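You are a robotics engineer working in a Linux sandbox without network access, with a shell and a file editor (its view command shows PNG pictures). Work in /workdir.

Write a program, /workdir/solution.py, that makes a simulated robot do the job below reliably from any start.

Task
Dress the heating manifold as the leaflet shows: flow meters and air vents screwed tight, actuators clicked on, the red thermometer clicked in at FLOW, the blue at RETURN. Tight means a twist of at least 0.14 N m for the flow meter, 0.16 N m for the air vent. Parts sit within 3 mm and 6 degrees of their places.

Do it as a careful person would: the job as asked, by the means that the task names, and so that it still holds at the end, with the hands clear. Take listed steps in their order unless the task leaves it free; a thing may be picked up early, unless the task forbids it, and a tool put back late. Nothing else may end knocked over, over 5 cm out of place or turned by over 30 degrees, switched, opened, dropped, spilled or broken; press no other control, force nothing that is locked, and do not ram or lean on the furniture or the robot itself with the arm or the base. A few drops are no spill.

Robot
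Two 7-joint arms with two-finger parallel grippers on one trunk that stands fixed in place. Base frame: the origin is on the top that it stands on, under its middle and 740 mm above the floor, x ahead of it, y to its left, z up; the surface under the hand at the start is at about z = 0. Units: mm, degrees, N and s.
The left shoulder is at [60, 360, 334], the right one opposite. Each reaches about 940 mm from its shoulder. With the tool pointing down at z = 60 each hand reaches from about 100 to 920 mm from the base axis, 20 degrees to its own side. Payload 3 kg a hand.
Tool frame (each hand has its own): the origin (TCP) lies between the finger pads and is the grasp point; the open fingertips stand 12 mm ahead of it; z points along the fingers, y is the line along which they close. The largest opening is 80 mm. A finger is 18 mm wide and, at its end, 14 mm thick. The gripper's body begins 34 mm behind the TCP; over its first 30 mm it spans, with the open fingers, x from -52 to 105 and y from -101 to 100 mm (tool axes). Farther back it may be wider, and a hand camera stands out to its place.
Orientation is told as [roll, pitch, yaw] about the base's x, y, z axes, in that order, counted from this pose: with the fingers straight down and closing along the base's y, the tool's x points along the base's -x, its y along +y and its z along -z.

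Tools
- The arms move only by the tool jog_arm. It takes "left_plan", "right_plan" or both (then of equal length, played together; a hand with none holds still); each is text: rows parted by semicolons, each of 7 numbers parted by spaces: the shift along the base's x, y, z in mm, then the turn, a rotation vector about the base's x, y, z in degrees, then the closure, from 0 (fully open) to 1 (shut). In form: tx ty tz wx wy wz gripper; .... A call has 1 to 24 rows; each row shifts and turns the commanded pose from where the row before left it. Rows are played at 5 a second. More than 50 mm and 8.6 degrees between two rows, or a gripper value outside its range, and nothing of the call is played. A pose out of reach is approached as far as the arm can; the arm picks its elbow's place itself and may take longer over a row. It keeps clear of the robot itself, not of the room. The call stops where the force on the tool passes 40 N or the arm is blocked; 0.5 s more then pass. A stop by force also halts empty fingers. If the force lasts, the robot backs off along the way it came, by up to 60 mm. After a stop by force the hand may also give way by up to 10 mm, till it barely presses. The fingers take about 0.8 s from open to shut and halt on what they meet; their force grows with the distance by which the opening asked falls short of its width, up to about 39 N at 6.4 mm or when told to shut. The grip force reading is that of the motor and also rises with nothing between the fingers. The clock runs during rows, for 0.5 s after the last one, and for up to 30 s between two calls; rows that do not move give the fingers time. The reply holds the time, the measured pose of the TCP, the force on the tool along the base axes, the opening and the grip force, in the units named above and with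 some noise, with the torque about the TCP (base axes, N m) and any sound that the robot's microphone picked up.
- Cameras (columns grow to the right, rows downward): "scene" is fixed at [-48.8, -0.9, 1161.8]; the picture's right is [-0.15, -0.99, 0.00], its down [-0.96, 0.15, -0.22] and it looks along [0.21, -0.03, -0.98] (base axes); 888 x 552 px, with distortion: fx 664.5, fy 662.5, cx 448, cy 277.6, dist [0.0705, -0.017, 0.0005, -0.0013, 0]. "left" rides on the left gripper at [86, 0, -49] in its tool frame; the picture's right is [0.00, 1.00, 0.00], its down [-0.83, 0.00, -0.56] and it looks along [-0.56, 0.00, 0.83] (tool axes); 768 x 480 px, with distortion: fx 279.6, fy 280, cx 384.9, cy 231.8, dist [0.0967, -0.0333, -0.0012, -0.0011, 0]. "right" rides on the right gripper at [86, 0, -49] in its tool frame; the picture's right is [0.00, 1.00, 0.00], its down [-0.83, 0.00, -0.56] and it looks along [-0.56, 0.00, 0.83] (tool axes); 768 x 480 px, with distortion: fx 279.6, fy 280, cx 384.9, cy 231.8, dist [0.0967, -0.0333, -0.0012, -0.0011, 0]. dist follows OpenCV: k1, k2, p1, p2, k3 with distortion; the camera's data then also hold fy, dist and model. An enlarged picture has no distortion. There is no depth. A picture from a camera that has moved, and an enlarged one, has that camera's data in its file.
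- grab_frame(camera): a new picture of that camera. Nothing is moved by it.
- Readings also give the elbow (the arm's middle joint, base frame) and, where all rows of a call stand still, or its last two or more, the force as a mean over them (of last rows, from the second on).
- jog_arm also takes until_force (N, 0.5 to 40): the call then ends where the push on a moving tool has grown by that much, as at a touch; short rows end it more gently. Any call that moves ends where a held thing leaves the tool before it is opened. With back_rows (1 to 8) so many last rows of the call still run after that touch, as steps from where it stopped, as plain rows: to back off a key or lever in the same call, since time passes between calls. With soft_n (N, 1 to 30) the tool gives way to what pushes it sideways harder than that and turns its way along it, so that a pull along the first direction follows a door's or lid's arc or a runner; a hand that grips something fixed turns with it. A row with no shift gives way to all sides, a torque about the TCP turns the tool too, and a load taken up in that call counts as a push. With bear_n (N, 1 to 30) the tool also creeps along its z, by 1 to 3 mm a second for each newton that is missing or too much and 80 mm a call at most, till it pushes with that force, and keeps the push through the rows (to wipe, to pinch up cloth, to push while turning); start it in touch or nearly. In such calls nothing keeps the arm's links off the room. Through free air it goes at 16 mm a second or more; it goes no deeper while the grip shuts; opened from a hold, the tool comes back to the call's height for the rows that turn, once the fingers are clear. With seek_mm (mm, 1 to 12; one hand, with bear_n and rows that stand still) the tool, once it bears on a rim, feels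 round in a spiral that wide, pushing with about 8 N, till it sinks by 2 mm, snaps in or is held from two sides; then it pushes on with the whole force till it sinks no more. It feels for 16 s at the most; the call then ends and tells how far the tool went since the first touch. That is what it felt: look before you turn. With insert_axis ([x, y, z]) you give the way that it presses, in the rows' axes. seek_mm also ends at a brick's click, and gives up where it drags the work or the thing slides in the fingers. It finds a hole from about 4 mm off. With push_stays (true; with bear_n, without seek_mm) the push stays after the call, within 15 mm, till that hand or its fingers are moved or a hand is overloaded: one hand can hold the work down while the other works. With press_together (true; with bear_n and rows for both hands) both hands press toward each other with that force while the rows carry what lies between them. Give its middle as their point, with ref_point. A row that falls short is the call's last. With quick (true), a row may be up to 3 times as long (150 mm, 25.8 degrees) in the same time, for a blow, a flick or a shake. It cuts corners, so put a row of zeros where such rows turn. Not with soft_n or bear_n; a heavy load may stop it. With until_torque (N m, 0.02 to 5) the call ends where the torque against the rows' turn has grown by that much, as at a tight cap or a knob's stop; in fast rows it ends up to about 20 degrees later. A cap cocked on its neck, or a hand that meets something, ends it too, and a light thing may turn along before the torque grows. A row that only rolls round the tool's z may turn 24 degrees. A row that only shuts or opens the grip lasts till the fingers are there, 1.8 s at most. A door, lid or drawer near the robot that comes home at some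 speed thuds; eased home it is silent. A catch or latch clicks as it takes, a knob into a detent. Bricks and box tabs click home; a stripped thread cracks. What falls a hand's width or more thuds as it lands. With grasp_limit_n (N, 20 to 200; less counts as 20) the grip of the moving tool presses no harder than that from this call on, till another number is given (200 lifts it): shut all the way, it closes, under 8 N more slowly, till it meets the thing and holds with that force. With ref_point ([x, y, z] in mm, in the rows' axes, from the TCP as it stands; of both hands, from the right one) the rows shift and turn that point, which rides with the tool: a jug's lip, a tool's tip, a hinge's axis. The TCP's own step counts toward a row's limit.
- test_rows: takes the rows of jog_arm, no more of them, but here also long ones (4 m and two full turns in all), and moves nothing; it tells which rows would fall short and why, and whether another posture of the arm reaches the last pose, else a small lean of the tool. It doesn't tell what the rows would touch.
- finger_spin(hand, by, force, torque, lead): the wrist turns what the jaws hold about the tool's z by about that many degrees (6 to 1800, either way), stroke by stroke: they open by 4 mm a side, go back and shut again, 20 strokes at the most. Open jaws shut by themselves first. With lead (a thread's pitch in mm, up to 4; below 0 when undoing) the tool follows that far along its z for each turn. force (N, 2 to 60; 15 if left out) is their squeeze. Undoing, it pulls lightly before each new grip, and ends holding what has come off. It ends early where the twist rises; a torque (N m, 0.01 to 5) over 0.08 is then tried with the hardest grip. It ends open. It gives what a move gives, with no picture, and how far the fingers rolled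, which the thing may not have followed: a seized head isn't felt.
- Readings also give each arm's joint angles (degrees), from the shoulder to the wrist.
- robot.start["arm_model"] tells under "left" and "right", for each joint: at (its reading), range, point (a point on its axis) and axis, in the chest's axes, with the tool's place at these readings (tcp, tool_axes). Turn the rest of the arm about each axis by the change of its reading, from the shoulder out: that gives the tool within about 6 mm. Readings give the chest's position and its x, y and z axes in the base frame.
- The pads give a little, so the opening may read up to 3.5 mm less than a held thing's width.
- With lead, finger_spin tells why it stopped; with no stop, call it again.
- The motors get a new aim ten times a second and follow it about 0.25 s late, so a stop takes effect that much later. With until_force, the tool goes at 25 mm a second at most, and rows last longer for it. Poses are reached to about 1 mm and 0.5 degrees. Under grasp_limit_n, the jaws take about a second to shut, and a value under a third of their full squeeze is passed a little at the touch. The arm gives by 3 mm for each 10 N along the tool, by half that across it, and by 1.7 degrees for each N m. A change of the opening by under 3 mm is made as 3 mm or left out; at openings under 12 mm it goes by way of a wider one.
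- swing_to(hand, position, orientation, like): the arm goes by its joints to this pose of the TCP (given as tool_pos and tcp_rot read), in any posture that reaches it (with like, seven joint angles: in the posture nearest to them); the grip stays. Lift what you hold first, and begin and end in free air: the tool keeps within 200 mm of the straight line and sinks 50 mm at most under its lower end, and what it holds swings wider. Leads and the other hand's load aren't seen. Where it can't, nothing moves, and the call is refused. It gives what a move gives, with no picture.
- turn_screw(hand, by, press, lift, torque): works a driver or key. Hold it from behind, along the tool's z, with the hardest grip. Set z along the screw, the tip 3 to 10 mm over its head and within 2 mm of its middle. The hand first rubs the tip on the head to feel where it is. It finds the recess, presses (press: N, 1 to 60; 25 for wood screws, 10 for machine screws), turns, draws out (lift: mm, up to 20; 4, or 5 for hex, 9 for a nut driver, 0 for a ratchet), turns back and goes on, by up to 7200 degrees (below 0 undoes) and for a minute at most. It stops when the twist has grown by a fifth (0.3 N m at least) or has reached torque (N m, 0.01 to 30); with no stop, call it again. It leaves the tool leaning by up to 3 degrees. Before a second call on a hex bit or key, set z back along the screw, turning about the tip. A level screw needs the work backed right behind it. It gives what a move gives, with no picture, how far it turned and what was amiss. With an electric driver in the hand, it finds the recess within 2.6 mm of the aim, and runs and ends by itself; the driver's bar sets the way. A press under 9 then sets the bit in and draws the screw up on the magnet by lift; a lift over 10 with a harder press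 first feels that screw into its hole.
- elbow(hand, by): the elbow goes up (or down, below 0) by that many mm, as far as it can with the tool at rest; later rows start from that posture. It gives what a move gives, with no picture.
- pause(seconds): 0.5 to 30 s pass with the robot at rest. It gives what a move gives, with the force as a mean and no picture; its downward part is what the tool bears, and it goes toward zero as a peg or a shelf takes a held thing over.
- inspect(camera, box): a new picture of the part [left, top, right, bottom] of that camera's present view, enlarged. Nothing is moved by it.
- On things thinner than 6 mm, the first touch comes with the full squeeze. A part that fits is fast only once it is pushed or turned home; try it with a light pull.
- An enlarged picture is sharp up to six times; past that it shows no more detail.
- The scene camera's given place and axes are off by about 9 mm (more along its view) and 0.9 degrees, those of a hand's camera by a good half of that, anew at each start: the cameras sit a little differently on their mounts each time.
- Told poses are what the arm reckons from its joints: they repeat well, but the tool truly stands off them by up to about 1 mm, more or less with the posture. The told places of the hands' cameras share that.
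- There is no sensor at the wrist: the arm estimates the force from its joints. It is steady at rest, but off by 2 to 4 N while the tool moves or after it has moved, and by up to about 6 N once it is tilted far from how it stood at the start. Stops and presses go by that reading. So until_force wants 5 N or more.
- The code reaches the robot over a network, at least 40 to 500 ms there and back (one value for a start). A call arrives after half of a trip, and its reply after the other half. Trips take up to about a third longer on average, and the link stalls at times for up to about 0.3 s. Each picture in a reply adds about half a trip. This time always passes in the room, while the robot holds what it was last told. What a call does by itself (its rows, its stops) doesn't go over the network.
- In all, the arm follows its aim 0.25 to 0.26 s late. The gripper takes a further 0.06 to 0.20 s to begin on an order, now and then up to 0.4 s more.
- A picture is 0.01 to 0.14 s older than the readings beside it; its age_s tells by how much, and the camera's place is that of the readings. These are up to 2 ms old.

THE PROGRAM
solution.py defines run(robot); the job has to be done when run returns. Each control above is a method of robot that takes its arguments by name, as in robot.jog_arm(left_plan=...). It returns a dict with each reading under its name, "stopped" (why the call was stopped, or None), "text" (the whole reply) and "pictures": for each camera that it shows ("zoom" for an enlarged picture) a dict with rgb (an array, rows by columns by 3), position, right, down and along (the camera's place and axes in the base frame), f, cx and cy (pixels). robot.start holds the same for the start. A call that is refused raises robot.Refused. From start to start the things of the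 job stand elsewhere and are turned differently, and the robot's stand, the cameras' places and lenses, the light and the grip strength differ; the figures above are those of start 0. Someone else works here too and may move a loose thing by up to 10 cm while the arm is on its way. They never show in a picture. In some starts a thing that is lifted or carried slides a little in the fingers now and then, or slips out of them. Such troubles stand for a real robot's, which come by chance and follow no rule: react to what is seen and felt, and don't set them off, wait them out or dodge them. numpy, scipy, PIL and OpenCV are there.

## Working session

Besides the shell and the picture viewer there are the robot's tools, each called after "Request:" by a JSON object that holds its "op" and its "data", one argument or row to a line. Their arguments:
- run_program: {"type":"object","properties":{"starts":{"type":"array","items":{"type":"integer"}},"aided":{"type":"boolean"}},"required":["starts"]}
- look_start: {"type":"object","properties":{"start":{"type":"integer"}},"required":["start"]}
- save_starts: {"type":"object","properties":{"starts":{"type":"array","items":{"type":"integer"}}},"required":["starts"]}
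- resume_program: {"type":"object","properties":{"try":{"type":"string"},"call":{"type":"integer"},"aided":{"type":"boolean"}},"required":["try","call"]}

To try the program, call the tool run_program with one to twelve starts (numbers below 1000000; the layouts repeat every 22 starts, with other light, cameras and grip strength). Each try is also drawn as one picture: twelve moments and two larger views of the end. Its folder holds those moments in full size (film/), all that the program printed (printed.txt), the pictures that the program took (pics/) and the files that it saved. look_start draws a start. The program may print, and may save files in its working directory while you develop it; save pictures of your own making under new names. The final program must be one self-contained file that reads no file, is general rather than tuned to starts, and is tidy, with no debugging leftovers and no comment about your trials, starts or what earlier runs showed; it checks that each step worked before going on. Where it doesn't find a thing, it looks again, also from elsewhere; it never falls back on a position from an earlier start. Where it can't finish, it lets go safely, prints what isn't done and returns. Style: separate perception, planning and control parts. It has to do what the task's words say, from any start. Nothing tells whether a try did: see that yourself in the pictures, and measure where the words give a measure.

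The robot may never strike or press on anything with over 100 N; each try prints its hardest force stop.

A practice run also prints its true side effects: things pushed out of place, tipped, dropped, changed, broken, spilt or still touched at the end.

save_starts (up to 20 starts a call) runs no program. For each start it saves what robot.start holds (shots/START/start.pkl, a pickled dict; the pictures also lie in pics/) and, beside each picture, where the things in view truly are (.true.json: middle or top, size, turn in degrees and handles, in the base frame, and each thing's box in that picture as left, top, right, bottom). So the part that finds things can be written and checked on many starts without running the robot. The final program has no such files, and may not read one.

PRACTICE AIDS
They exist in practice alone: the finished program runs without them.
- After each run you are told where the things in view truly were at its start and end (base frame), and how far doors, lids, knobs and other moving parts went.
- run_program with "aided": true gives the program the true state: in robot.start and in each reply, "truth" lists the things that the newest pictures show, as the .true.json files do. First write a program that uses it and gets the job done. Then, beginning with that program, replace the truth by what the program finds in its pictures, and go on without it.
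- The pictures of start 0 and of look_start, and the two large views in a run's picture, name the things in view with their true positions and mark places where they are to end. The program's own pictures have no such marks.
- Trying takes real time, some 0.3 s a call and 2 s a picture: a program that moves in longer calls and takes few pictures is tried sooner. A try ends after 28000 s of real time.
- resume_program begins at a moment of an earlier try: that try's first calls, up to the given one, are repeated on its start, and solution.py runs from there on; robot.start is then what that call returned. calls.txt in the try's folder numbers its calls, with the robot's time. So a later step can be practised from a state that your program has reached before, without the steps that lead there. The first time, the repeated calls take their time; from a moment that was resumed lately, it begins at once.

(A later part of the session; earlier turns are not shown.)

Request:
{"op": "run_program", "data": {
  "starts": [27,35,26]
}}

```text
start 27: the program ran to its end; ended at 3415 s after 1860 calls; force stops 9, the hardest at 125 N; side effects: none; picture: runs/035_start27/film.png
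truly, at the start (base frame, mm): locking collar middle [77.0, 241.0, 8.0], turned 19.0 degrees; adapter ring middle [190.0, -63.0, 6.0], turned 35.0 degrees; locking collar middle [214.0, 336.0, 8.0], turned -160.0 degrees; adapter ring middle [213.0, -248.0, 6.0], turned 145.0 degrees; locking collar middle [561.0, 159.0, 8.0], turned -147.0 degrees; adapter ring middle [454.0, -496.0, 6.0], turned 129.0 degrees; locking collar middle [174.0, 107.0, 8.0], turned 153.0 degrees; flow meter middle [365.0, 119.0, 11.0], turned -28.0 degrees; valve actuator middle [236.0, -361.0, 21.0], turned 171.0 degrees; flow meter middle [363.0, 265.0, 11.0], turned 68.0 degrees; valve actuator middle [328.0, -356.0, 21.0], turned -165.0 degrees; flow meter middle [336.0, 192.0, 28.0], turned -56.0 degrees; valve actuator middle [411.0, -312.0, 27.0], turned -90.0 degrees; flow meter middle [547.0, 230.0, 11.0], turned 148.0 degrees; valve actuator middle [333.0, -519.0, 21.0], turned 109.0 degrees; air vent middle [487.0, -130.0, 27.0], turned -85.0 degrees
truly, at the end (base frame, mm): locking collar middle [375.0, -165.0, 74.0], turned 9.0 degrees; adapter ring middle [285.0, -65.0, 72.0], turned -4.0 degrees; locking collar middle [375.0, -65.0, 74.0], turned 119.0 degrees; adapter ring middle [285.0, -115.0, 72.0], turned 105.0 degrees; locking collar middle [375.0, -115.0, 74.0], turned 111.0 degrees; locking collar middle [375.0, -15.0, 74.0], turned 81.0 degrees; adapter ring middle [285.0, -165.0, 72.0], turned 165.0 degrees; flow meter middle [375.0, -165.0, 94.0], turned -11.0 degrees; valve actuator middle [236.0, -361.0, 21.0], turned 171.0 degrees; flow meter middle [375.0, -65.0, 94.0], turned 152.0 degrees; valve actuator middle [484.0, -230.0, 27.0], turned 162.0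 degrees; flow meter middle [375.0, -15.0, 94.0], turned -62.0 degrees; valve actuator middle [285.0, -15.0, 93.0], turned -101.0 degrees; flow meter middle [375.0, -115.0, 94.0], turned 88.0 degrees; valve actuator middle [333.0, -519.0, 21.0], turned 109.0 degrees; air vent middle [285.0, -230.0, 93.0], turned 112.0 degrees
Trying again: the air vent slipped out of the fingers.
Trying again: the flow meter slipped out of the fingers.
Trying again: the right arm does not get to its place.
Trying again: the flow meter slipped out of the fingers.
Trying again: the red thermometer is not where it was expected.
Trying again: jog_arm was refused: 34 is not a number from 1 to 30.
Trying again: jog_arm was refused: 34 is not a number from 1 to 30.
Trying again: jog_arm was refused: 34 is not a number from 1 to 30.
Trying again: jog_arm was refused: 34 is not a number from 1 to 30.
Trying again: jog_arm was refused: 34 is not a number from 1 to 30.
Trying again: jog_arm was refused: 34 is not a number from 1 to 30.
Trying again: jog_arm was refused: 34 is not a number from 1 to 30.
Trying again: jog_arm was refused: 34 is not a number from 1 to 30.
Trying again: jog_arm was refused: 34 is not a number from 1 to 30.
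Trying again: the red thermometer slipped out of the fingers.
Trying again: something is in the way of putting the adapter ring down.
Trying again: something is in the way of putting the adapter ring down.
Trying again: the right arm finds no free way.
Trying again: the right arm does not get to its place.
Trying again: the left arm finds no free way.
Trying again: the left arm does not get to its place.
Trying again: the actuator slipped out of the fingers.
Giving up the actuator 2 could not be fitted
Not done: actuator 2, actuator 3, actuator 4.
calls 1849 t 3414.7 cpu 317

start 35: the program ran to its end; ended at 5524 s after 2117 calls; force stops 0; side effects: none; picture: runs/035_start35/film.png
truly, at the start (base frame, mm): locking collar middle [519.0, 155.0, 8.0], turned 54.0 degrees; adapter ring middle [190.0, -126.0, 6.0], turned -121.0 degrees; locking collar middle [166.0, 118.0, 8.0], turned 14.0 degrees; adapter ring middle [350.0, -395.0, 6.0], turned -12.0 degrees; locking collar middle [139.0, 29.0, 8.0], turned -14.0 degrees; adapter ring middle [183.0, -284.0, 6.0], turned -168.0 degrees; locking collar middle [326.0, 248.0, 8.0], turned -135.0 degrees; flow meter middle [442.0, 90.0, 28.0], turned -94.0 degrees; valve actuator middle [290.0, -395.0, 27.0], turned -88.0 degrees; flow meter middle [290.0, 137.0, 11.0], turned 134.0 degrees; valve actuator middle [348.0, -497.0, 21.0], turned -158.0 degrees; flow meter middle [379.0, 132.0, 11.0], turned -95.0 degrees; valve actuator middle [582.0, -438.0, 21.0], turned 128.0 degrees; flow meter middle [446.0, 230.0, 11.0], turned -53.0 degrees; valve actuator middle [452.0, -493.0, 21.0], turned -74.0 degrees; air vent middle [464.0, -164.0, 27.0], turned -58.0 degrees
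truly, at the end (base frame, mm): locking collar middle [519.0, 155.0, 8.0], turned 54.0 degrees; adapter ring middle [190.0, -126.0, 6.0], turned -121.0 degrees; locking collar middle [166.0, 118.0, 8.0], turned 14.0 degrees; adapter ring middle [350.0, -395.0, 6.0], turned -12.0 degrees; locking collar middle [139.0, 29.0, 8.0], turned -14.0 degrees; adapter ring middle [186.0, -262.0, 6.0], turned -161.0 degrees; locking collar middle [326.0, 248.0, 8.0], turned -135.0 degrees; adapter ring middle [236.0, -554.0, 6.0], turned -62.0 degrees; flow meter middle [375.0, -65.0, 94.0], turned -99.0 degrees; valve actuator middle [290.0, -395.0, 27.0], turned -88.0 degrees; flow meter middle [290.0, 137.0, 11.0], turned 134.0 degrees; valve actuator middle [348.0, -497.0, 21.0], turned -158.0 degrees; flow meter middle [375.0, -115.0, 94.0], turned -105.0 degrees; valve actuator middle [582.0, -438.0, 21.0], turned 128.0 degrees; flow meter middle [375.0, -165.0, 94.0], turned -58.0 degrees; valve actuator middle [452.0, -493.0, 21.0], turned -74.0 degrees
Trying again: the fingers met something on their way to the adapter ring.
Trying again: the flow meter does not come tight.
Trying again: the flow meter is stuck.
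Trying again: the flow meter does not come tight.
Trying again: the flow meter is stuck.
Trying again: the flow meter does not come tight.
Trying again: the flow meter is stuck.
Trying again: the flow meter does not come tight.
Trying again: the flow meter is stuck.
Trying again: the flow meter does not come tight.
Trying again: the flow meter is stuck.
Trying again: the flow meter does not come tight.
Trying again: the flow meter is stuck.
Trying again: the flow meter does not come tight.
Trying again: the flow meter is stuck.
Trying again: the flow meter does not come tight.
Trying again: the flow meter is stuck.
Trying again: the flow meter does not come tight.
Trying again: the flow meter is stuck.
Trying again: the flow meter does not come tight.
Trying again: the flow meter is stuck.
Trying again: the flow meter does not come tight.
Trying again: the flow meter is not where it was expected.
Trying again: the flow meter is stuck.
Trying again: the flow meter does not come tight.
Giving up the flow meter 3 could not be fitted
Not done: flow meter 3, flow meter 4, air vent at FLOW, air vent at RETURN, locking collar 1, locking collar 2, locking collar 3, locking collar 4, red thermometer at FLOW, blue thermometer at RETURN, adapter ring 1, adapter ring 2, adapter ring 3, adapter ring 4, actuator 1, actuator 2, actuator 3, actuator 4.
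calls 2114 t 5523.9 cpu 112

start 26: the program ran to its end; ended at 6413 s after 2368 calls; force stops 0; side effects: none; picture: runs/035_start26/film.png
truly, at the start (base frame, mm): locking collar middle [161.0, 6.0, 8.0], turned 3.0 degrees; adapter ring middle [231.0, -421.0, 6.0], turned -19.0 degrees; locking collar middle [336.0, 186.0, 8.0], turned 21.0 degrees; adapter ring middle [463.0, -316.0, 6.0], turned -49.0 degrees; adapter ring middle [567.0, -500.0, 6.0], turned -11.0 degrees; locking collar middle [165.0, -123.0, 8.0], turned -40.0 degrees; adapter ring middle [181.0, -340.0, 6.0], turned -76.0 degrees; flow meter middle [361.0, 110.0, 28.0], turned -102.0 degrees; valve actuator middle [325.0, -392.0, 21.0], turned 142.0 degrees; flow meter middle [135.0, 120.0, 11.0], turned -8.0 degrees; valve actuator middle [290.0, -547.0, 21.0], turned 30.0 degrees; flow meter middle [498.0, 76.0, 28.0], turned -121.0 degrees; valve actuator middle [418.0, -389.0, 21.0], turned -150.0 degrees; flow meter middle [262.0, 145.0, 11.0], turned -121.0 degrees; valve actuator middle [431.0, -516.0, 21.0], turned -72.0 degrees; air vent middle [477.0, -208.0, 27.0], turned -98.0 degrees
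truly, at the end (base frame, mm): locking collar middle [375.0, -65.0, 74.0], turned 34.0 degrees; adapter ring middle [285.0, -115.0, 72.0], turned -88.0 degrees; locking collar middle [375.0, -166.0, 74.0], turned 38.0 degrees; adapter ring middle [285.0, -165.0, 72.0], turned 131.0 degrees; locking collar middle [375.0, -215.0, 74.0], turned 19.0 degrees; adapter ring middle [285.0, -65.0, 72.0], turned 19.0 degrees; locking collar middle [376.0, -116.0, 74.0], turned -131.0 degrees; adapter ring middle [169.0, -348.0, 6.0], turned -64.0 degrees; flow meter middle [375.0, -115.0, 94.0], turned -84.0 degrees; valve actuator middle [325.0, -392.0, 21.0], turned 142.0 degrees; flow meter middle [375.0, -215.0, 94.0], turned -127.0 degrees; valve actuator middle [290.0, -547.0, 21.0], turned 30.0 degrees; flow meter middle [375.0, -65.0, 94.0], turned 177.0 degrees; valve actuator middle [418.0, -389.0, 21.0], turned -150.0 degrees; flow meter middle [375.0, -165.0, 94.0], turned 38.0 degrees; valve actuator middle [431.0, -516.0, 21.0], turned -72.0 degrees
Trying again: the fingers met something on their way to the adapter ring.
Trying again: the flow meter does not come tight.
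Trying again: the flow meter is stuck.
Trying again: the flow meter does not come tight.
Trying again: the flow meter is stuck.
Trying again: the flow meter does not come tight.
Trying again: the flow meter is stuck.
Trying again: the flow meter does not come tight.
Trying again: the flow meter is stuck.
Trying again: the flow meter does not come tight.
Trying again: the flow meter is stuck.
Trying again: the flow meter does not come tight.
Trying again: the flow meter is stuck.
Trying again: the flow meter does not come tight.
Trying again: the flow meter is stuck.
Trying again: the flow meter does not come tight.
Trying again: the flow meter is stuck.
Trying again: the flow meter does not come tight.
Trying again: the flow meter is stuck.
Trying again: the flow meter is stuck.
Trying again: the fingers did not close on the locking collar.
Giving up there is no adapter ring that the arms can get at
Not done: adapter ring 4, actuator 1, actuator 2, actuator 3, actuator 4.
calls 2367 t 6412.8 cpu 379
```

```bash
cd /workdir && ls && wc -l src/*.py && ls runs | tail -12 && cat dev/lg.sh dev/L dev/log.py dev/t_job.py dev/mk.sh
```

```text
__pycache__
dev
pics
runs
shots
solution.py
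src
start0
v
   177 src/00_head.py
   224 src/10_shapes.py
   247 src/20_view.py
   175 src/30_find.py
    77 src/40_chain.py
   220 src/45_world.py
   458 src/50_plan.py
   181 src/60_arm.py
   147 src/70_crew.py
   257 src/75_handling.py
    82 src/80_job.py
  2245 total
028_start41
028_start42
028_start43
029_start23
030_start23
031_start23
032_start23
033_start23
034_start23
035_start26
035_start27
035_start35
#!/bin/bash
# lg.sh RUN [pattern] : the gist of a run's log
grep -E "${2:-MOVE|TROUBLE|RECOUNT|REFUSED|stopped|heard}" /workdir/runs/$1*/log.txt | sed -E 's/; the commanded pose.*//; s/np.float64//g' | cut -c1-${3:-200}
#!/bin/bash
awk -v a=$2 -v b=$3 '{n=substr($1,2)+0} n>=a&&n<=b' /workdir/runs/$1*/log.txt | sed -E 's/; the commanded pose.*//; s/np.float64//g' | grep -v REFUSED| cut -c1-${4:-190}

# ---------------- development only ----------------
import pickle,time,os,json
np.set_printoptions(precision=1,suppress=True,linewidth=200)
LOG=open('log.txt','w'); NC=[0]; STATE={}
def log(*a): print(f'[{NC[0]}]',*a,file=LOG,flush=True)
_call=Link.__call__
def spy(self,name,**k):
    NC[0]+=1
    try: r=_call(self,name,**k)
    except Trouble as e:
        NC[0]-=1; log('REFUSED',name,k.get('hand'),k.get('position'),k.get('like'),'from',self.readings.get(str(k.get('hand'))+'_joint angles')); raise
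    if r.get('truth'): STATE['truth']=r['truth']
    opts={a:b for a,b in k.items() if a not in('left_plan','right_plan','position','orientation','like','hand','camera','box','insert_axis')}
    if 'time' in r:
        sd=k.get('hand') or ('left' if 'left_plan' in k else 'right')
        notes=[l for l in r['text'].split('\n') if l.strip() and not l.startswith(('left_','right_','time','chest','truth','stops so far','head pan')) and 'joints allow' not in l]
        if opts or r.get('stopped') or notes or 1: log('*' if opts or notes else ' ',name,sd[0],opts or '','t=%.0f'%r['time'],np.array(r[sd+'_tool_pos']),'F',np.array(r[sd+'_wrist_force']),'w',r[sd+'_grip_width'],'q7',r[sd+'_joint angles'][6],'T',r[sd+'_torque'][2],' | '.join(notes)[:400])
    return r
Link.__call__=spy
def wrap(name,fmt):
    f=globals()[name]
    def g(*a,**k):
        r=f(*a,**k); log(' ',name,fmt(a,r)); STATE.setdefault('seen',[]).append((NC[0],name,a,r)); dump_seen(name,a,r); return r
    globals()[name]=g
def dump_seen(name,a,r):
    v=a[0][0] if isinstance(a[0],list) else a[0]; shape=a[1]; P=r[0] if isinstance(r,tuple) else a[2].shifted(r)
    im=(255*(v.rgb/255.)**.8).astype('u1').copy(); px,seen=v.look(shape.edges(P,v.pose.p,1.5)[0])
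    for u in px[seen]: cv2.circle(im,(int(u[0]*16),int(u[1]*16)),22,(0,255,0),-1,cv2.LINE_AA,4)
    cv2.imwrite(f'o{NC[0]:04d}_{name[7:]}.jpg',im[::-1,::-1,::-1]); STATE['seen'].clear()
wrap('locate_resting',lambda a,r:f'{a[1].name} d={a[1].middle(r[0])-a[1].middle(a[2])} ang={angle_between(r[0].axis,a[2].axis):.1f} s={r[1]:.2f}')
wrap('locate_held',lambda a,r:f'd={(a[1].middle(r[0])-a[1].middle(a[2]))@a[3].R} ang={turn_vector(turn_onto(a[2].axis,r[0].axis))@a[3].R} s={r[1]:.2f}')
wrap('locate_guide',lambda a,r:f'd={r}')
wrap('locate_fitted',lambda a,r:f'{a[1].name} d={r[0].p-a[2].p} ang={angle_between(r[0].axis,UP):.1f} s={r[1]:.2f}')
KN={k.name:k for k in KINDS}
def save_state(c,seats=()):
    w=c.world; P=lambda p:(p.p,p.R)
    pickle.dump(dict(manifold=P(w.manifold.pose),leaflet=P(w.leaflet),parts=[(p.kind.name,*P(p.pose)) for p in w.parts],seated=[p.seated for p in w.parts],perched=[p.perched for p in w.parts],
      seats=[w.parts.index(s.part) if s.part in w.parts else None for s in seats],
      cams={h:(a.camera.error.p,a.camera.error.R,a.camera.table,*P(a.manifold.pose)) for h,a in c.arms.items()}),open('world.pkl' if not os.path.exists('world.pkl') else f'state{NC[0]:04d}.pkl','wb'))
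def resumed(robot):
    """a crew in the state named in dev/resume.json"""
    if 'arm_model' in robot.start and robot.start['time']==0: return None,None
    R=json.load(open('/workdir/dev/resume.json')); s0=pickle.load(open(f"/workdir/shots/{R['start']%22}/start.pkl",'rb')); D=pickle.load(open('/workdir/runs/'+R['state'],'rb'))
    for k in ('arm_model','chest position','chest axes'): robot.start.setdefault(k,s0[k])
    robot.start['pictures']=s0['pictures'] if 'left' not in robot.start.get('pictures',{}) else robot.start['pictures']; NC[0]=R['call']
    c=Crew(robot); w=c.world; w.manifold=Manifold(Pose(*D['manifold'])); w.leaflet=Pose(*D['leaflet']); w.surveyed=True
    w.parts=[Part(KN[n],Pose(p,Q),s) for (n,p,Q),s in zip(D['parts'],D.get('seated',[False]*30))]
    for h,a in c.arms.items():
        e=D['cams'][h]; a.camera.error=Pose(*e[:2]); a.camera.table=e[2]; a.manifold=Manifold(Pose(*e[3:]))
    for p,x in zip(w.parts,D.get('perched',[])): p.perched=x
    seats=leaflet_steps(w.manifold)
    for s,i in zip(seats,D.get('seats',[])): s.part=None if i is None else w.parts[i]
    return c,seats
def truth_near(name,p):
    L=[t for t in STATE.get('truth',[]) if name in t['name']]
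    return min(L,key=lambda t:np.linalg.norm(np.array(t['centre'][:2])-p[:2])) if L else None
import traceback
_carry=Job._carry_out
def carry(self,mv):
    save_state(self.crew,self.agenda.seats); g=mv.grip
    log('MOVE',mv.seat.name if mv.seat else mv.part.kind.name+(' ^' if mv.goal.axis[2]>.8 else ' ~'),mv.side,f'h{g.height:g} t{g.tilt:g} s{g.skew:g} r{g.roll:g}' if isinstance(g,Grip) else 'hook' if isinstance(g,Hook) else f'pinch{g.above}',mv.part.middle,f'tilt {angle_between(mv.part.pose.axis,UP):.0f}','->',mv.part.kind.middle(mv.goal),f'cost {mv.pick.cost:.1f} {mv.put.cost:.1f} cpu {time.process_time():.0f}')
    _carry(self,mv)
Job._carry_out=carry
_T=Trouble.__init__
def _ti(self,*a): _T(self,*a); log('TROUBLE',*a)
Trouble.__init__=_ti
_rc=Crew._recount
def rc(self,*a,**k):
    old=list(self.world.parts); _rc(self,*a,**k)
    d=lambda p:(p.kind.name,p.middle.round().tolist(),round(angle_between(p.pose.axis,UP)))
    log('RECOUNT gone',[d(p) for p in old if p not in self.world.parts],'new',[d(p) for p in self.world.parts if p not in old] if old else len(self.world.parts),'missing',[k.name for k in self.world.missing()],f'cpu {time.process_time():.0f}')
Crew._recount=rc
if os.path.exists('/workdir/dev/hook.py'): exec(open('/workdir/dev/hook.py').read())
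def run(robot):
    c,seats=resumed(robot); job=Job(robot)
    try:
        if c is None: job.work()
        else:
            job.crew,job.world=c,c.world; job.agenda=Agenda(c.world); job.agenda.seats=seats
            while job.agenda.todo: job._fill(job.agenda.todo[0])
    except Trouble as t: print('Giving up',t); log(traceback.format_exc())
    try: job.let_go(); job.withdraw()
    except Trouble as t: print('withdraw',t)
    job.report(); print('calls',NC[0],'t',job.crew.link.readings['time'],'cpu',round(time.process_time()))
#!/bin/bash
# mk.sh tail.py : library parts plus a tail -> solution.py
cd /workdir; cat src/[0-8]*.py "$@" > solution.py; python3 -m py_compile solution.py
```

```bash
cd /workdir && cat src/00_head.py src/10_shapes.py
```

```text
"""Dresses a floor heating manifold with two arms, in the order of its leaflet.

Sections: geometry, what the things look like, perception, planning, control, the job.
Lengths are in mm and angles in degrees, in the robot's base frame unless a name says otherwise.
"""
import copy
import itertools
import re
from dataclasses import dataclass, replace
from functools import cache, cached_property

import cv2
import numpy as np
from scipy.optimize import least_squares
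from scipy.spatial.transform import Rotation

# ======================================================================================
# Geometry
# ======================================================================================

EX, EY, UP = np.eye(3)
HANDS = ("left", "right")
TOOL_DOWN = np.diag([-1.0, 1.0, -1.0])


def unit(v):
    v = np.asarray(v, float)
    return v / np.maximum(np.linalg.norm(v, axis=-1, keepdims=True), 1e-12)


def turn(vector):
    """Rotation matrix of a rotation vector."""
    return cv2.Rodrigues(np.radians(np.asarray(vector, float)))[0]


def turns(axis, angles):
    """Rotation matrices about one axis, one for each angle."""
    cross, angles = np.cross(np.eye(3), axis), np.radians(angles)[:, None, None]
    return np.eye(3) + np.sin(angles) * cross + (1 - np.cos(angles)) * (cross @ cross)


def angle_about(axis, a, b):
    """The angle by which a has to turn about an axis to face the way of b."""
    return np.degrees(np.arctan2(np.cross(a, b) @ axis, np.sum(a * b, -1) - (a @ axis) * (b @ axis)))


def turn_vector(matrix):
    return np.degrees(Rotation.from_matrix(matrix).as_rotvec())


def angle_between(a, b):
    return float(np.degrees(np.arccos(np.clip(unit(a) @ unit(b), -1, 1))))


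def turn_onto(a, b):
    """The shortest rotation that takes direction a to direction b."""
    return turn(unit(np.cross(a, b)) * angle_between(a, b))


def direction(heading, tilt=90.0):
    """Unit vector that leans by tilt from the vertical toward heading."""
    h, t = np.radians([heading, tilt])
    return np.array([np.sin(t) * np.cos(h), np.sin(t) * np.sin(h), np.cos(t)])


def heading_of(v):
    return float(np.degrees(np.arctan2(v[1], v[0])))


def ramp(x, low, high):
    """0 at low, 1 at high and linear between them."""
    return np.clip((x - low) / (high - low), 0, 1)


def grid(*axes):
    """All combinations of the given values, one to a row."""
    return np.stack(np.meshgrid(*axes, indexing="ij"), -1).reshape(-1, len(axes)).astype(float)


def span(half, step):
    return np.linspace(-half, half, 2 * int(np.ceil(half / step)) + 1)


class Pose:
    """A rigid placement. The z axis of a part runs from its foot to its top."""

    def __init__(self, p, R=np.eye(3)):
        self.p, self.R = np.array(p, float), np.array(R, float)

    @classmethod
    def along(cls, p, axis):
        side = unit(np.cross(EY if abs(axis[1]) < 0.9 else EX, axis))
        return cls(p, np.column_stack([side, np.cross(axis, side), axis]))

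    @property
    def axis(self):
        return self.R[:, 2]

    def at(self, height):
        return self.p + height * self.axis

    def __call__(self, points):
        return np.asarray(points, float) @ self.R.T + self.p

    def local(self, points):
        return (np.asarray(points, float) - self.p) @ self.R

    def __mul__(self, other):
        return Pose(self(other.p), self.R @ other.R)

    def inverse(self):
        return Pose(-self.p @ self.R, self.R.T)

    def shifted(self, by):
        return Pose(self.p + by, self.R)

    def turned(self, R, about):
        return Pose(about + R @ (self.p - about), R @ self.R)

    def offset_to(self, other):
        """The shift and the rotation vector that lead to another pose."""
        return np.r_[other.p - self.p, turn_vector(other.R @ self.R.T)]

    def is_near(self, other, distance, angle):
        return np.linalg.norm(other.p - self.p) < distance and np.linalg.norm(self.offset_to(other)[3:]) < angle


class Solid:
    """A box, or a cylinder round its z axis, given by its middle and its half sizes."""

    def __init__(self, pose, half, cylinder=False):
        self.pose, self.half, self.cylinder = pose, np.array(half, float), cylinder

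    @classmethod
    def box(cls, x, y, z):
        low, high = np.transpose([x, y, z])
        return cls(Pose((low + high) / 2), (high - low) / 2)

    @classmethod
    def rod(cls, a, b, radius):
        a, b = np.array(a, float), np.array(b, float)
        return cls(Pose.along((a + b) / 2, unit(b - a)), [radius, radius, np.linalg.norm(b - a) / 2], True)

    def moved(self, pose):
        return Solid(pose * self.pose, self.half, self.cylinder)

    def distance(self, points):
        """How far each point lies outside; negative inside."""
        x, y, z = np.abs(self.pose.local(points)).T
        if self.cylinder:
            over = np.array([np.hypot(x, y) - self.half[0], z - self.half[2]])
        else:
            over = np.array([x, y, z]) - self.half[:, None]
        return np.sqrt(np.sum(np.maximum(over, 0) ** 2, 0)) + np.minimum(over.max(0), 0)

    def surface(self, spacing):
        points = grid(*(span(half, spacing) for half in self.half))
        scale = np.abs(points) / self.half
        if self.cylinder:
            points[:, :2] = unit(points[:, :2]) * self.half[0] * scale[:, :2].max(1, keepdims=True)
        return self.pose(points[scale.max(1) > 0.999])

    def first_hit(self, origin, rays):
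        """How far along each ray the solid begins; infinite where the ray misses it."""
        start, rays = self.pose.local(origin), rays @ self.pose.R + 1e-9
        ends = (np.array([-self.half, self.half])[:, None] - start) / rays
        enter, leave = ends.min(0), ends.max(0)
        if self.cylinder:
            flat = np.sum(rays[:, :2] ** 2, 1)
            middle = -(rays[:, :2] @ start[:2]) / flat
            chord = middle ** 2 + (self.half[0] ** 2 - start[:2] @ start[:2]) / flat
            chord = np.sign(chord) * np.sqrt(np.abs(chord))
            enter[:, :2], leave[:, :2] = (middle - chord)[:, None], (middle + chord)[:, None]
        enter, leave = enter.max(1), leave.min(1)
        return np.where((enter < leave) & (leave > 0), enter, np.inf)


# ======================================================================================
# What the things look like
# ======================================================================================

BRASS, RED, BLUE, PALE, PLAIN = range(5)


class Lathe:
    """A solid of revolution. Its outline lists (radius, height, colour of the face that follows),
    from the underside outward, up the wall and inward across the top."""

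    CELL = 0.2

    def __init__(self, outline):
        self.rh = np.array([corner[:2] for corner in outline], float)
        self.colours = np.array([corner[2] for corner in outline])
        self.radius, self.height = self.rh.max(0)
        self.core = np.zeros((int(self.height / self.CELL) + 8, int(self.radius / self.CELL) + 8), np.uint8)
        cv2.fillPoly(self.core, [np.int32(np.round(self.rh / self.CELL + [0, 3]))], 1)
        self.core = cv2.erode(self.core, np.ones((3, 3), np.uint8))
        self.step = np.roll(self.rh, -1, 0) - self.rh
        self.length = np.linalg.norm(self.step, axis=1)
        self.normal = unit(self.step[:, ::-1] * [1, -1])

    def _in_sight(self, points, eye):
        """Which points the solid itself does not hide; all in its own frame."""
        reach = np.arange(0.8, np.hypot(self.height, 2 * self.radius), 1.3)
        probe = points[:, None] + unit(eye - points)[:, None] * reach[:, None]
        col = np.clip(np.hypot(probe[..., 0], probe[..., 1]) / self.CELL + 0.5, 0, self.core.shape[1] - 1)
        row = np.clip(probe[..., 2] / self.CELL + 3.5, 0, self.core.shape[0] - 1)
        return ~self.core[row.astype(int), col.astype(int)].any(1)

    @staticmethod
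    def _points(r, h, phi):
        return np.stack(np.broadcast_arrays(r * np.cos(phi), r * np.sin(phi), h), -1).reshape(-1, 3)

    def edges(self, pose, eye, spacing):
        """Points and tangents of the rims and the silhouette that are seen from eye."""
        eye = pose.local(eye)
        toward, away = np.arctan2(eye[1], eye[0]), max(np.hypot(*eye[:2]), 1e-6)
        points, tangents = [], []
        for (r, h), (dr, dh), (nr, nh), length in zip(self.rh, self.step, self.normal, self.length):
            if r > 0:
                count = max(8, int(2 * np.pi * r / spacing))
                phi = toward + 2 * np.pi * np.arange(count) / count
                points.append(self._points(r, h, phi))
                tangents.append(self._points(1.0, 0.0, phi + np.pi / 2))
            grazing = (nr * r - nh * (eye[2] - h)) / (nr * away) if nr > 0.1 else 2
            if abs(grazing) < 1 and r + dr > 0:
                count = max(1, int(length / spacing))
                t = (np.arange(count) + 0.5) / count
                for phi in toward + np.arccos(grazing) * np.array([1, -1]):
                    points.append(self._points(r + t * dr, h + t * dh, phi))
                    tangents.append(self._points(np.full(count, dr / length), dh / length, phi))
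        points, tangents = np.vstack(points), np.vstack(tangents)
        seen = self._in_sight(points, eye)
        return pose(points[seen]), tangents[seen] @ pose.R.T

    def skin(self, pose, eye, spacing):
        """Points on the coloured faces that are seen from eye, their colours and their apparent areas."""
        eye = pose.local(eye)
        points, colours, areas = [], [], []
        for (r, h), (dr, dh), (nr, nh), length, colour in zip(self.rh, self.step, self.normal, self.length,
                                                              self.colours):
            if colour == PLAIN or r + dr / 2 <= 0:
                continue
            rows, count = max(1, int(length / spacing)), max(8, int(2 * np.pi * (r + dr / 2) / spacing))
            t, phi = grid((np.arange(rows) + 0.5) / rows, 2 * np.pi * np.arange(count) / count).T
            face = self._points(r + t * dr, h + t * dh, phi)
            facing = np.sum(self._points(nr, nh, phi) * unit(eye - face), 1)
            front = facing > 0.25
            points.append(face[front])
            colours.append(np.full(front.sum(), colour))
            areas.append((facing * length / rows * 2 * np.pi * (r + t * dr) / count)[front])
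        points = np.vstack(points)
        seen = self._in_sight(points, eye)
        return pose(points[seen]), np.concatenate(colours)[seen], np.concatenate(areas)[seen]


class Kind(Lathe):
    """One sort of part. Besides standing on its foot it may rest with its axis at the given tilts, the likeliest first.
    It is searched for by its mark: a colour and the height at which there is most of it."""

    def __init__(self, name, count, outline, hull, mark, tilts):
        super().__init__(outline)
        self.name, self.count, self.mark, self.tilts = name, count, mark, tilts
        self.solids = [Solid.rod(low * UP, high * UP, radius) for radius, low, high in hull]

    def resting(self, place, heading=0.0, tilt=0.0):
        """The pose with the middle of the part over a place, and its lowest point at the level of that place."""
        axis = direction(heading, tilt)
        foot = np.array(place, float) - axis * self.height / 2
        foot[2] = place[2] + np.max(self.rh @ [np.hypot(*axis[:2]), -axis[2]])
        return Pose.along(foot, axis)

    def settled(self, tilt):
        """The tilt at which the part comes to rest when it is let go at a tilt."""
        return min((0.0, *self.tilts), key=lambda rest: abs(rest - tilt))

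    def middle(self, pose):
        return pose.at(self.height / 2)


def thermometer(name, colour):
    return Kind(name, 1, [(0, 0, PLAIN), (4, 0, PLAIN), (4, 18, colour), (20, 18, colour), (20, 30.5, colour),
                          (18.5, 32, colour), (16.5, 32, PALE), (0, 32, PLAIN)],
                hull=[(4, 0, 18), (20, 18, 32)], mark=(colour, 28), tilts=(48.4, 90.0, 180.0))


METER = Kind("flow meter", 4, [(0, 12, PLAIN), (8.5, 12, PLAIN), (8.5, 0, BRASS), (12, 0, BRASS), (12, 20, BRASS),
                               (10, 22, BRASS), (8, 22, PALE), (8, 34.7, PLAIN), (8, 38, PALE), (8, 54, PALE),
                               (6, 56, PALE), (0, 56, PLAIN)],
             hull=[(12, 0, 22), (8, 22, 56)], mark=(BRASS, 11), tilts=(96.7,))
VENT = Kind("air vent", 2, [(0, 12, PLAIN), (9, 12, PLAIN), (9, 0, BRASS), (13.5, 0, BRASS), (13.5, 14, BRASS),
                            (16, 16.3, BRASS), (16, 42, BRASS), (13, 46, BRASS), (5, 46, PLAIN), (5, 54, PLAIN),
                            (0, 54, PLAIN)],
            hull=[(16, 0, 46), (5, 46, 54)], mark=(BRASS, 24), tilts=(90.0,))
COLLAR = Kind("locking collar", 4, [(12.6, 0, PLAIN), (17, 0, RED), (17, 16, RED), (13.8, 16, RED), (12.6, 14.8, RED)],
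              hull=[(17, 0, 16)], mark=(RED, 12), tilts=(90.0,))
RING = Kind("adapter ring", 4, [(12.4, 0, PLAIN), (16.5, 0, PALE), (16.5, 11, PALE), (13.4, 11, PALE),
                                (12.4, 10, PALE)],
            hull=[(16.5, 0, 11)], mark=(PALE, 8), tilts=(90.0,))
ACTUATOR = Kind("actuator", 4, [(0, 19, PLAIN), (17, 19, PLAIN), (17, 1.5, PLAIN), (18.5, 0, PALE), (20.5, 0, PALE),
                                (20.5, 46, PALE), (18, 50, PALE), (10.3, 50, BLUE), (10.3, 53, BLUE), (0, 53, PLAIN)],
                hull=[(20.5, 0, 50), (10, 50, 53)], mark=(PALE, 25), tilts=(90.0, 180.0))
DIALS = RED_DIAL, BLUE_DIAL = thermometer("red thermometer", RED), thermometer("blue thermometer", BLUE)
KINDS = (METER, VENT, COLLAR, RED_DIAL, BLUE_DIAL, RING, ACTUATOR)


def stud(radius, height, chamfer):
    return Lathe([(0, 0, PLAIN), (radius, 0, BRASS), (radius, height - chamfer, BRASS),
                  (radius - chamfer, height, BRASS), (0, height, PLAIN)])


class Manifold:
    """The manifold and what stands with it, in a frame on the table under the first RETURN valve."""

    BAR, FLOW, RETURN = 66.5, 90.0, 0.0
    BOARD, RACK = Solid.box((-41, 131), (-255, 110), (-50, 10)), Solid.box((164, 194), (-42, 62), (-50, 24))
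    CIRCUITS, VENT_END, WELL_END = (0.0, -50.0, -100.0, -150.0), -215.0, 69.0
    METER_STUD, VENT_STUD, VALVE = stud(7.75, 10.4, 1), stud(8.5, 10.4, 1), stud(12, 12.5, 1.5)
    WELL = Lathe([(4.4, 0, PLAIN), (9, 0, BRASS), (9, 19.6, BRASS), (5.85, 19.6, PLAIN), (4.4, 18.2, PLAIN)])
    MIDDLE = np.array([45.0, -70.0, BAR])

    def __init__(self, pose):
        self.pose = pose

    def on_bar(self, bar, y, height=0.0):
        return self.pose * Pose([bar, y, self.BAR + height])

    @property
    def fittings(self):
        """The turned brass fittings on the bars, each with its pose."""
        rows = [(self.METER_STUD, self.FLOW, y) for y in self.CIRCUITS]
        rows += [(self.VALVE, self.RETURN, y) for y in self.CIRCUITS]
        for bar in (self.FLOW, self.RETURN):
            rows += [(self.VENT_STUD, bar, self.VENT_END), (self.WELL, bar, self.WELL_END)]
        return [(shape, self.on_bar(bar, y)) for shape, bar, y in rows]

    @cached_property
    def bars(self):
        """The bars and their ball valves, with the room under them."""
        return [solid.moved(self.pose) for bar in (self.FLOW, self.RETURN)
                for solid in (Solid.box((bar - 16, bar + 16), (-233, 101), (10, self.BAR)),
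                              Solid.box((bar - 19, bar + 19), (40, 101), (10, self.BAR - 2)))]

    @cached_property
    def solids(self):
        """Bars, board, the thermometers' rack and the two walls of the corner."""
        walls = [Solid.box((435, 900), (-900, 1500), (-50, 2000)), Solid.box((-900, 900), (-1200, -660), (-50, 2000))]
        return self.bars + [solid.moved(self.pose) for solid in (self.BOARD, self.RACK, *walls)]

    def ground(self, point):
        """The place under a point where a part would rest: on the board, in a hole of the rack or on the table."""
        local = self.pose.local([[*point[:2], 0]])
        level = 10.0 if self.BOARD.distance(local)[0] < 0 else 6.0 if self.RACK.distance(local)[0] < 0 else 0.0
        return np.array([*point[:2], level])

    def on_table(self, points):
        """Which points lie over the table between the robot's stand and the walls."""
        x, y, _ = np.moveaxis(self.pose.local(points), -1, 0)
        return (points[..., 0] > -20) & (x < 425) & (y > -655) & (y < 640)


class Leaflet:
    """The sloping sheet, in a frame at the middle of its foot with z up the slope."""

    width, height = 430.0, 308.0
    USUAL = Pose([234, -44, 0], turn(30 * EY))

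    @classmethod
    def solid(cls, pose, wider=0.0):
        half = cls.width / 2 + wider
        return Solid.box((0, 150), (-half, half), (-90, cls.height + 4)).moved(pose)

    @classmethod
    def edges(cls, pose, eye, spacing):
        foot, side = span(cls.width / 2, 4 * spacing), np.arange(0, cls.height / 2, 4 * spacing)
        points = np.vstack([grid([0], foot, [0]), grid([0], [-cls.width / 2, cls.width / 2], side)])
        return pose(points), np.repeat([EY, UP], [len(foot), 2 * len(side)], 0) @ pose.R.T


# The gripper in its tool frame, and the robot's own stand in the base frame.
HAND_CAMERA = Pose([86, 0, -49], np.column_stack([EY, unit([-0.827, 0, -0.562]), unit([-0.562, 0, 0.827])]))
HAND = [Solid.box((-21, 21), (-101, 101), (-108, -34)), Solid.box((-52, -21), (-23, 23), (-82, -45)),
        Solid.box((-13, 13), (-13, 13), (-25, 2)).moved(HAND_CAMERA),
        Solid.box((21, 87), (-13, 13), (-108, -64)), Solid.rod([0, 0, -108], [0, 0, -210], 50)]
STAND = [Solid.rod([0, 0, -50], [0, 0, 60], 48), Solid.box((-60, 65), (-24, 24), (60, 130)),
         Solid.rod([0, 0, 130], [0, 0, 1300], 30),
         *(solid.moved(Pose([60, y, 0])) for y in (360, -360)
           for solid in (Solid.box((-155, 28), (-95, 95), (-50, 20)), Solid.box((-155, 0), (-75, 75), (0, 130)),
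                         Solid.rod(-50 * UP, 70 * UP, 74), Solid.rod(70 * UP, 400 * UP, 64)))]
# The room round the arms' bases into which the robot does not let a hand go.
KEEP_OUT = [Solid.rod([60, y, -50], [60, y, top], radius) for y in (360, -360) for top, radius in ((95, 101), (440, 95))]


def fingers(opening):
    half = opening / 2
    return [Solid.box((-x, x), sorted((side * half, side * (half + thick))), z)
            for side in (1, -1)
            for x, thick, z in ((9, 15, (-6, 12)), (10, 18, (-14, -6)), (10, 22, (-23, -14)), (11, 27, (-34, -23)))]
```

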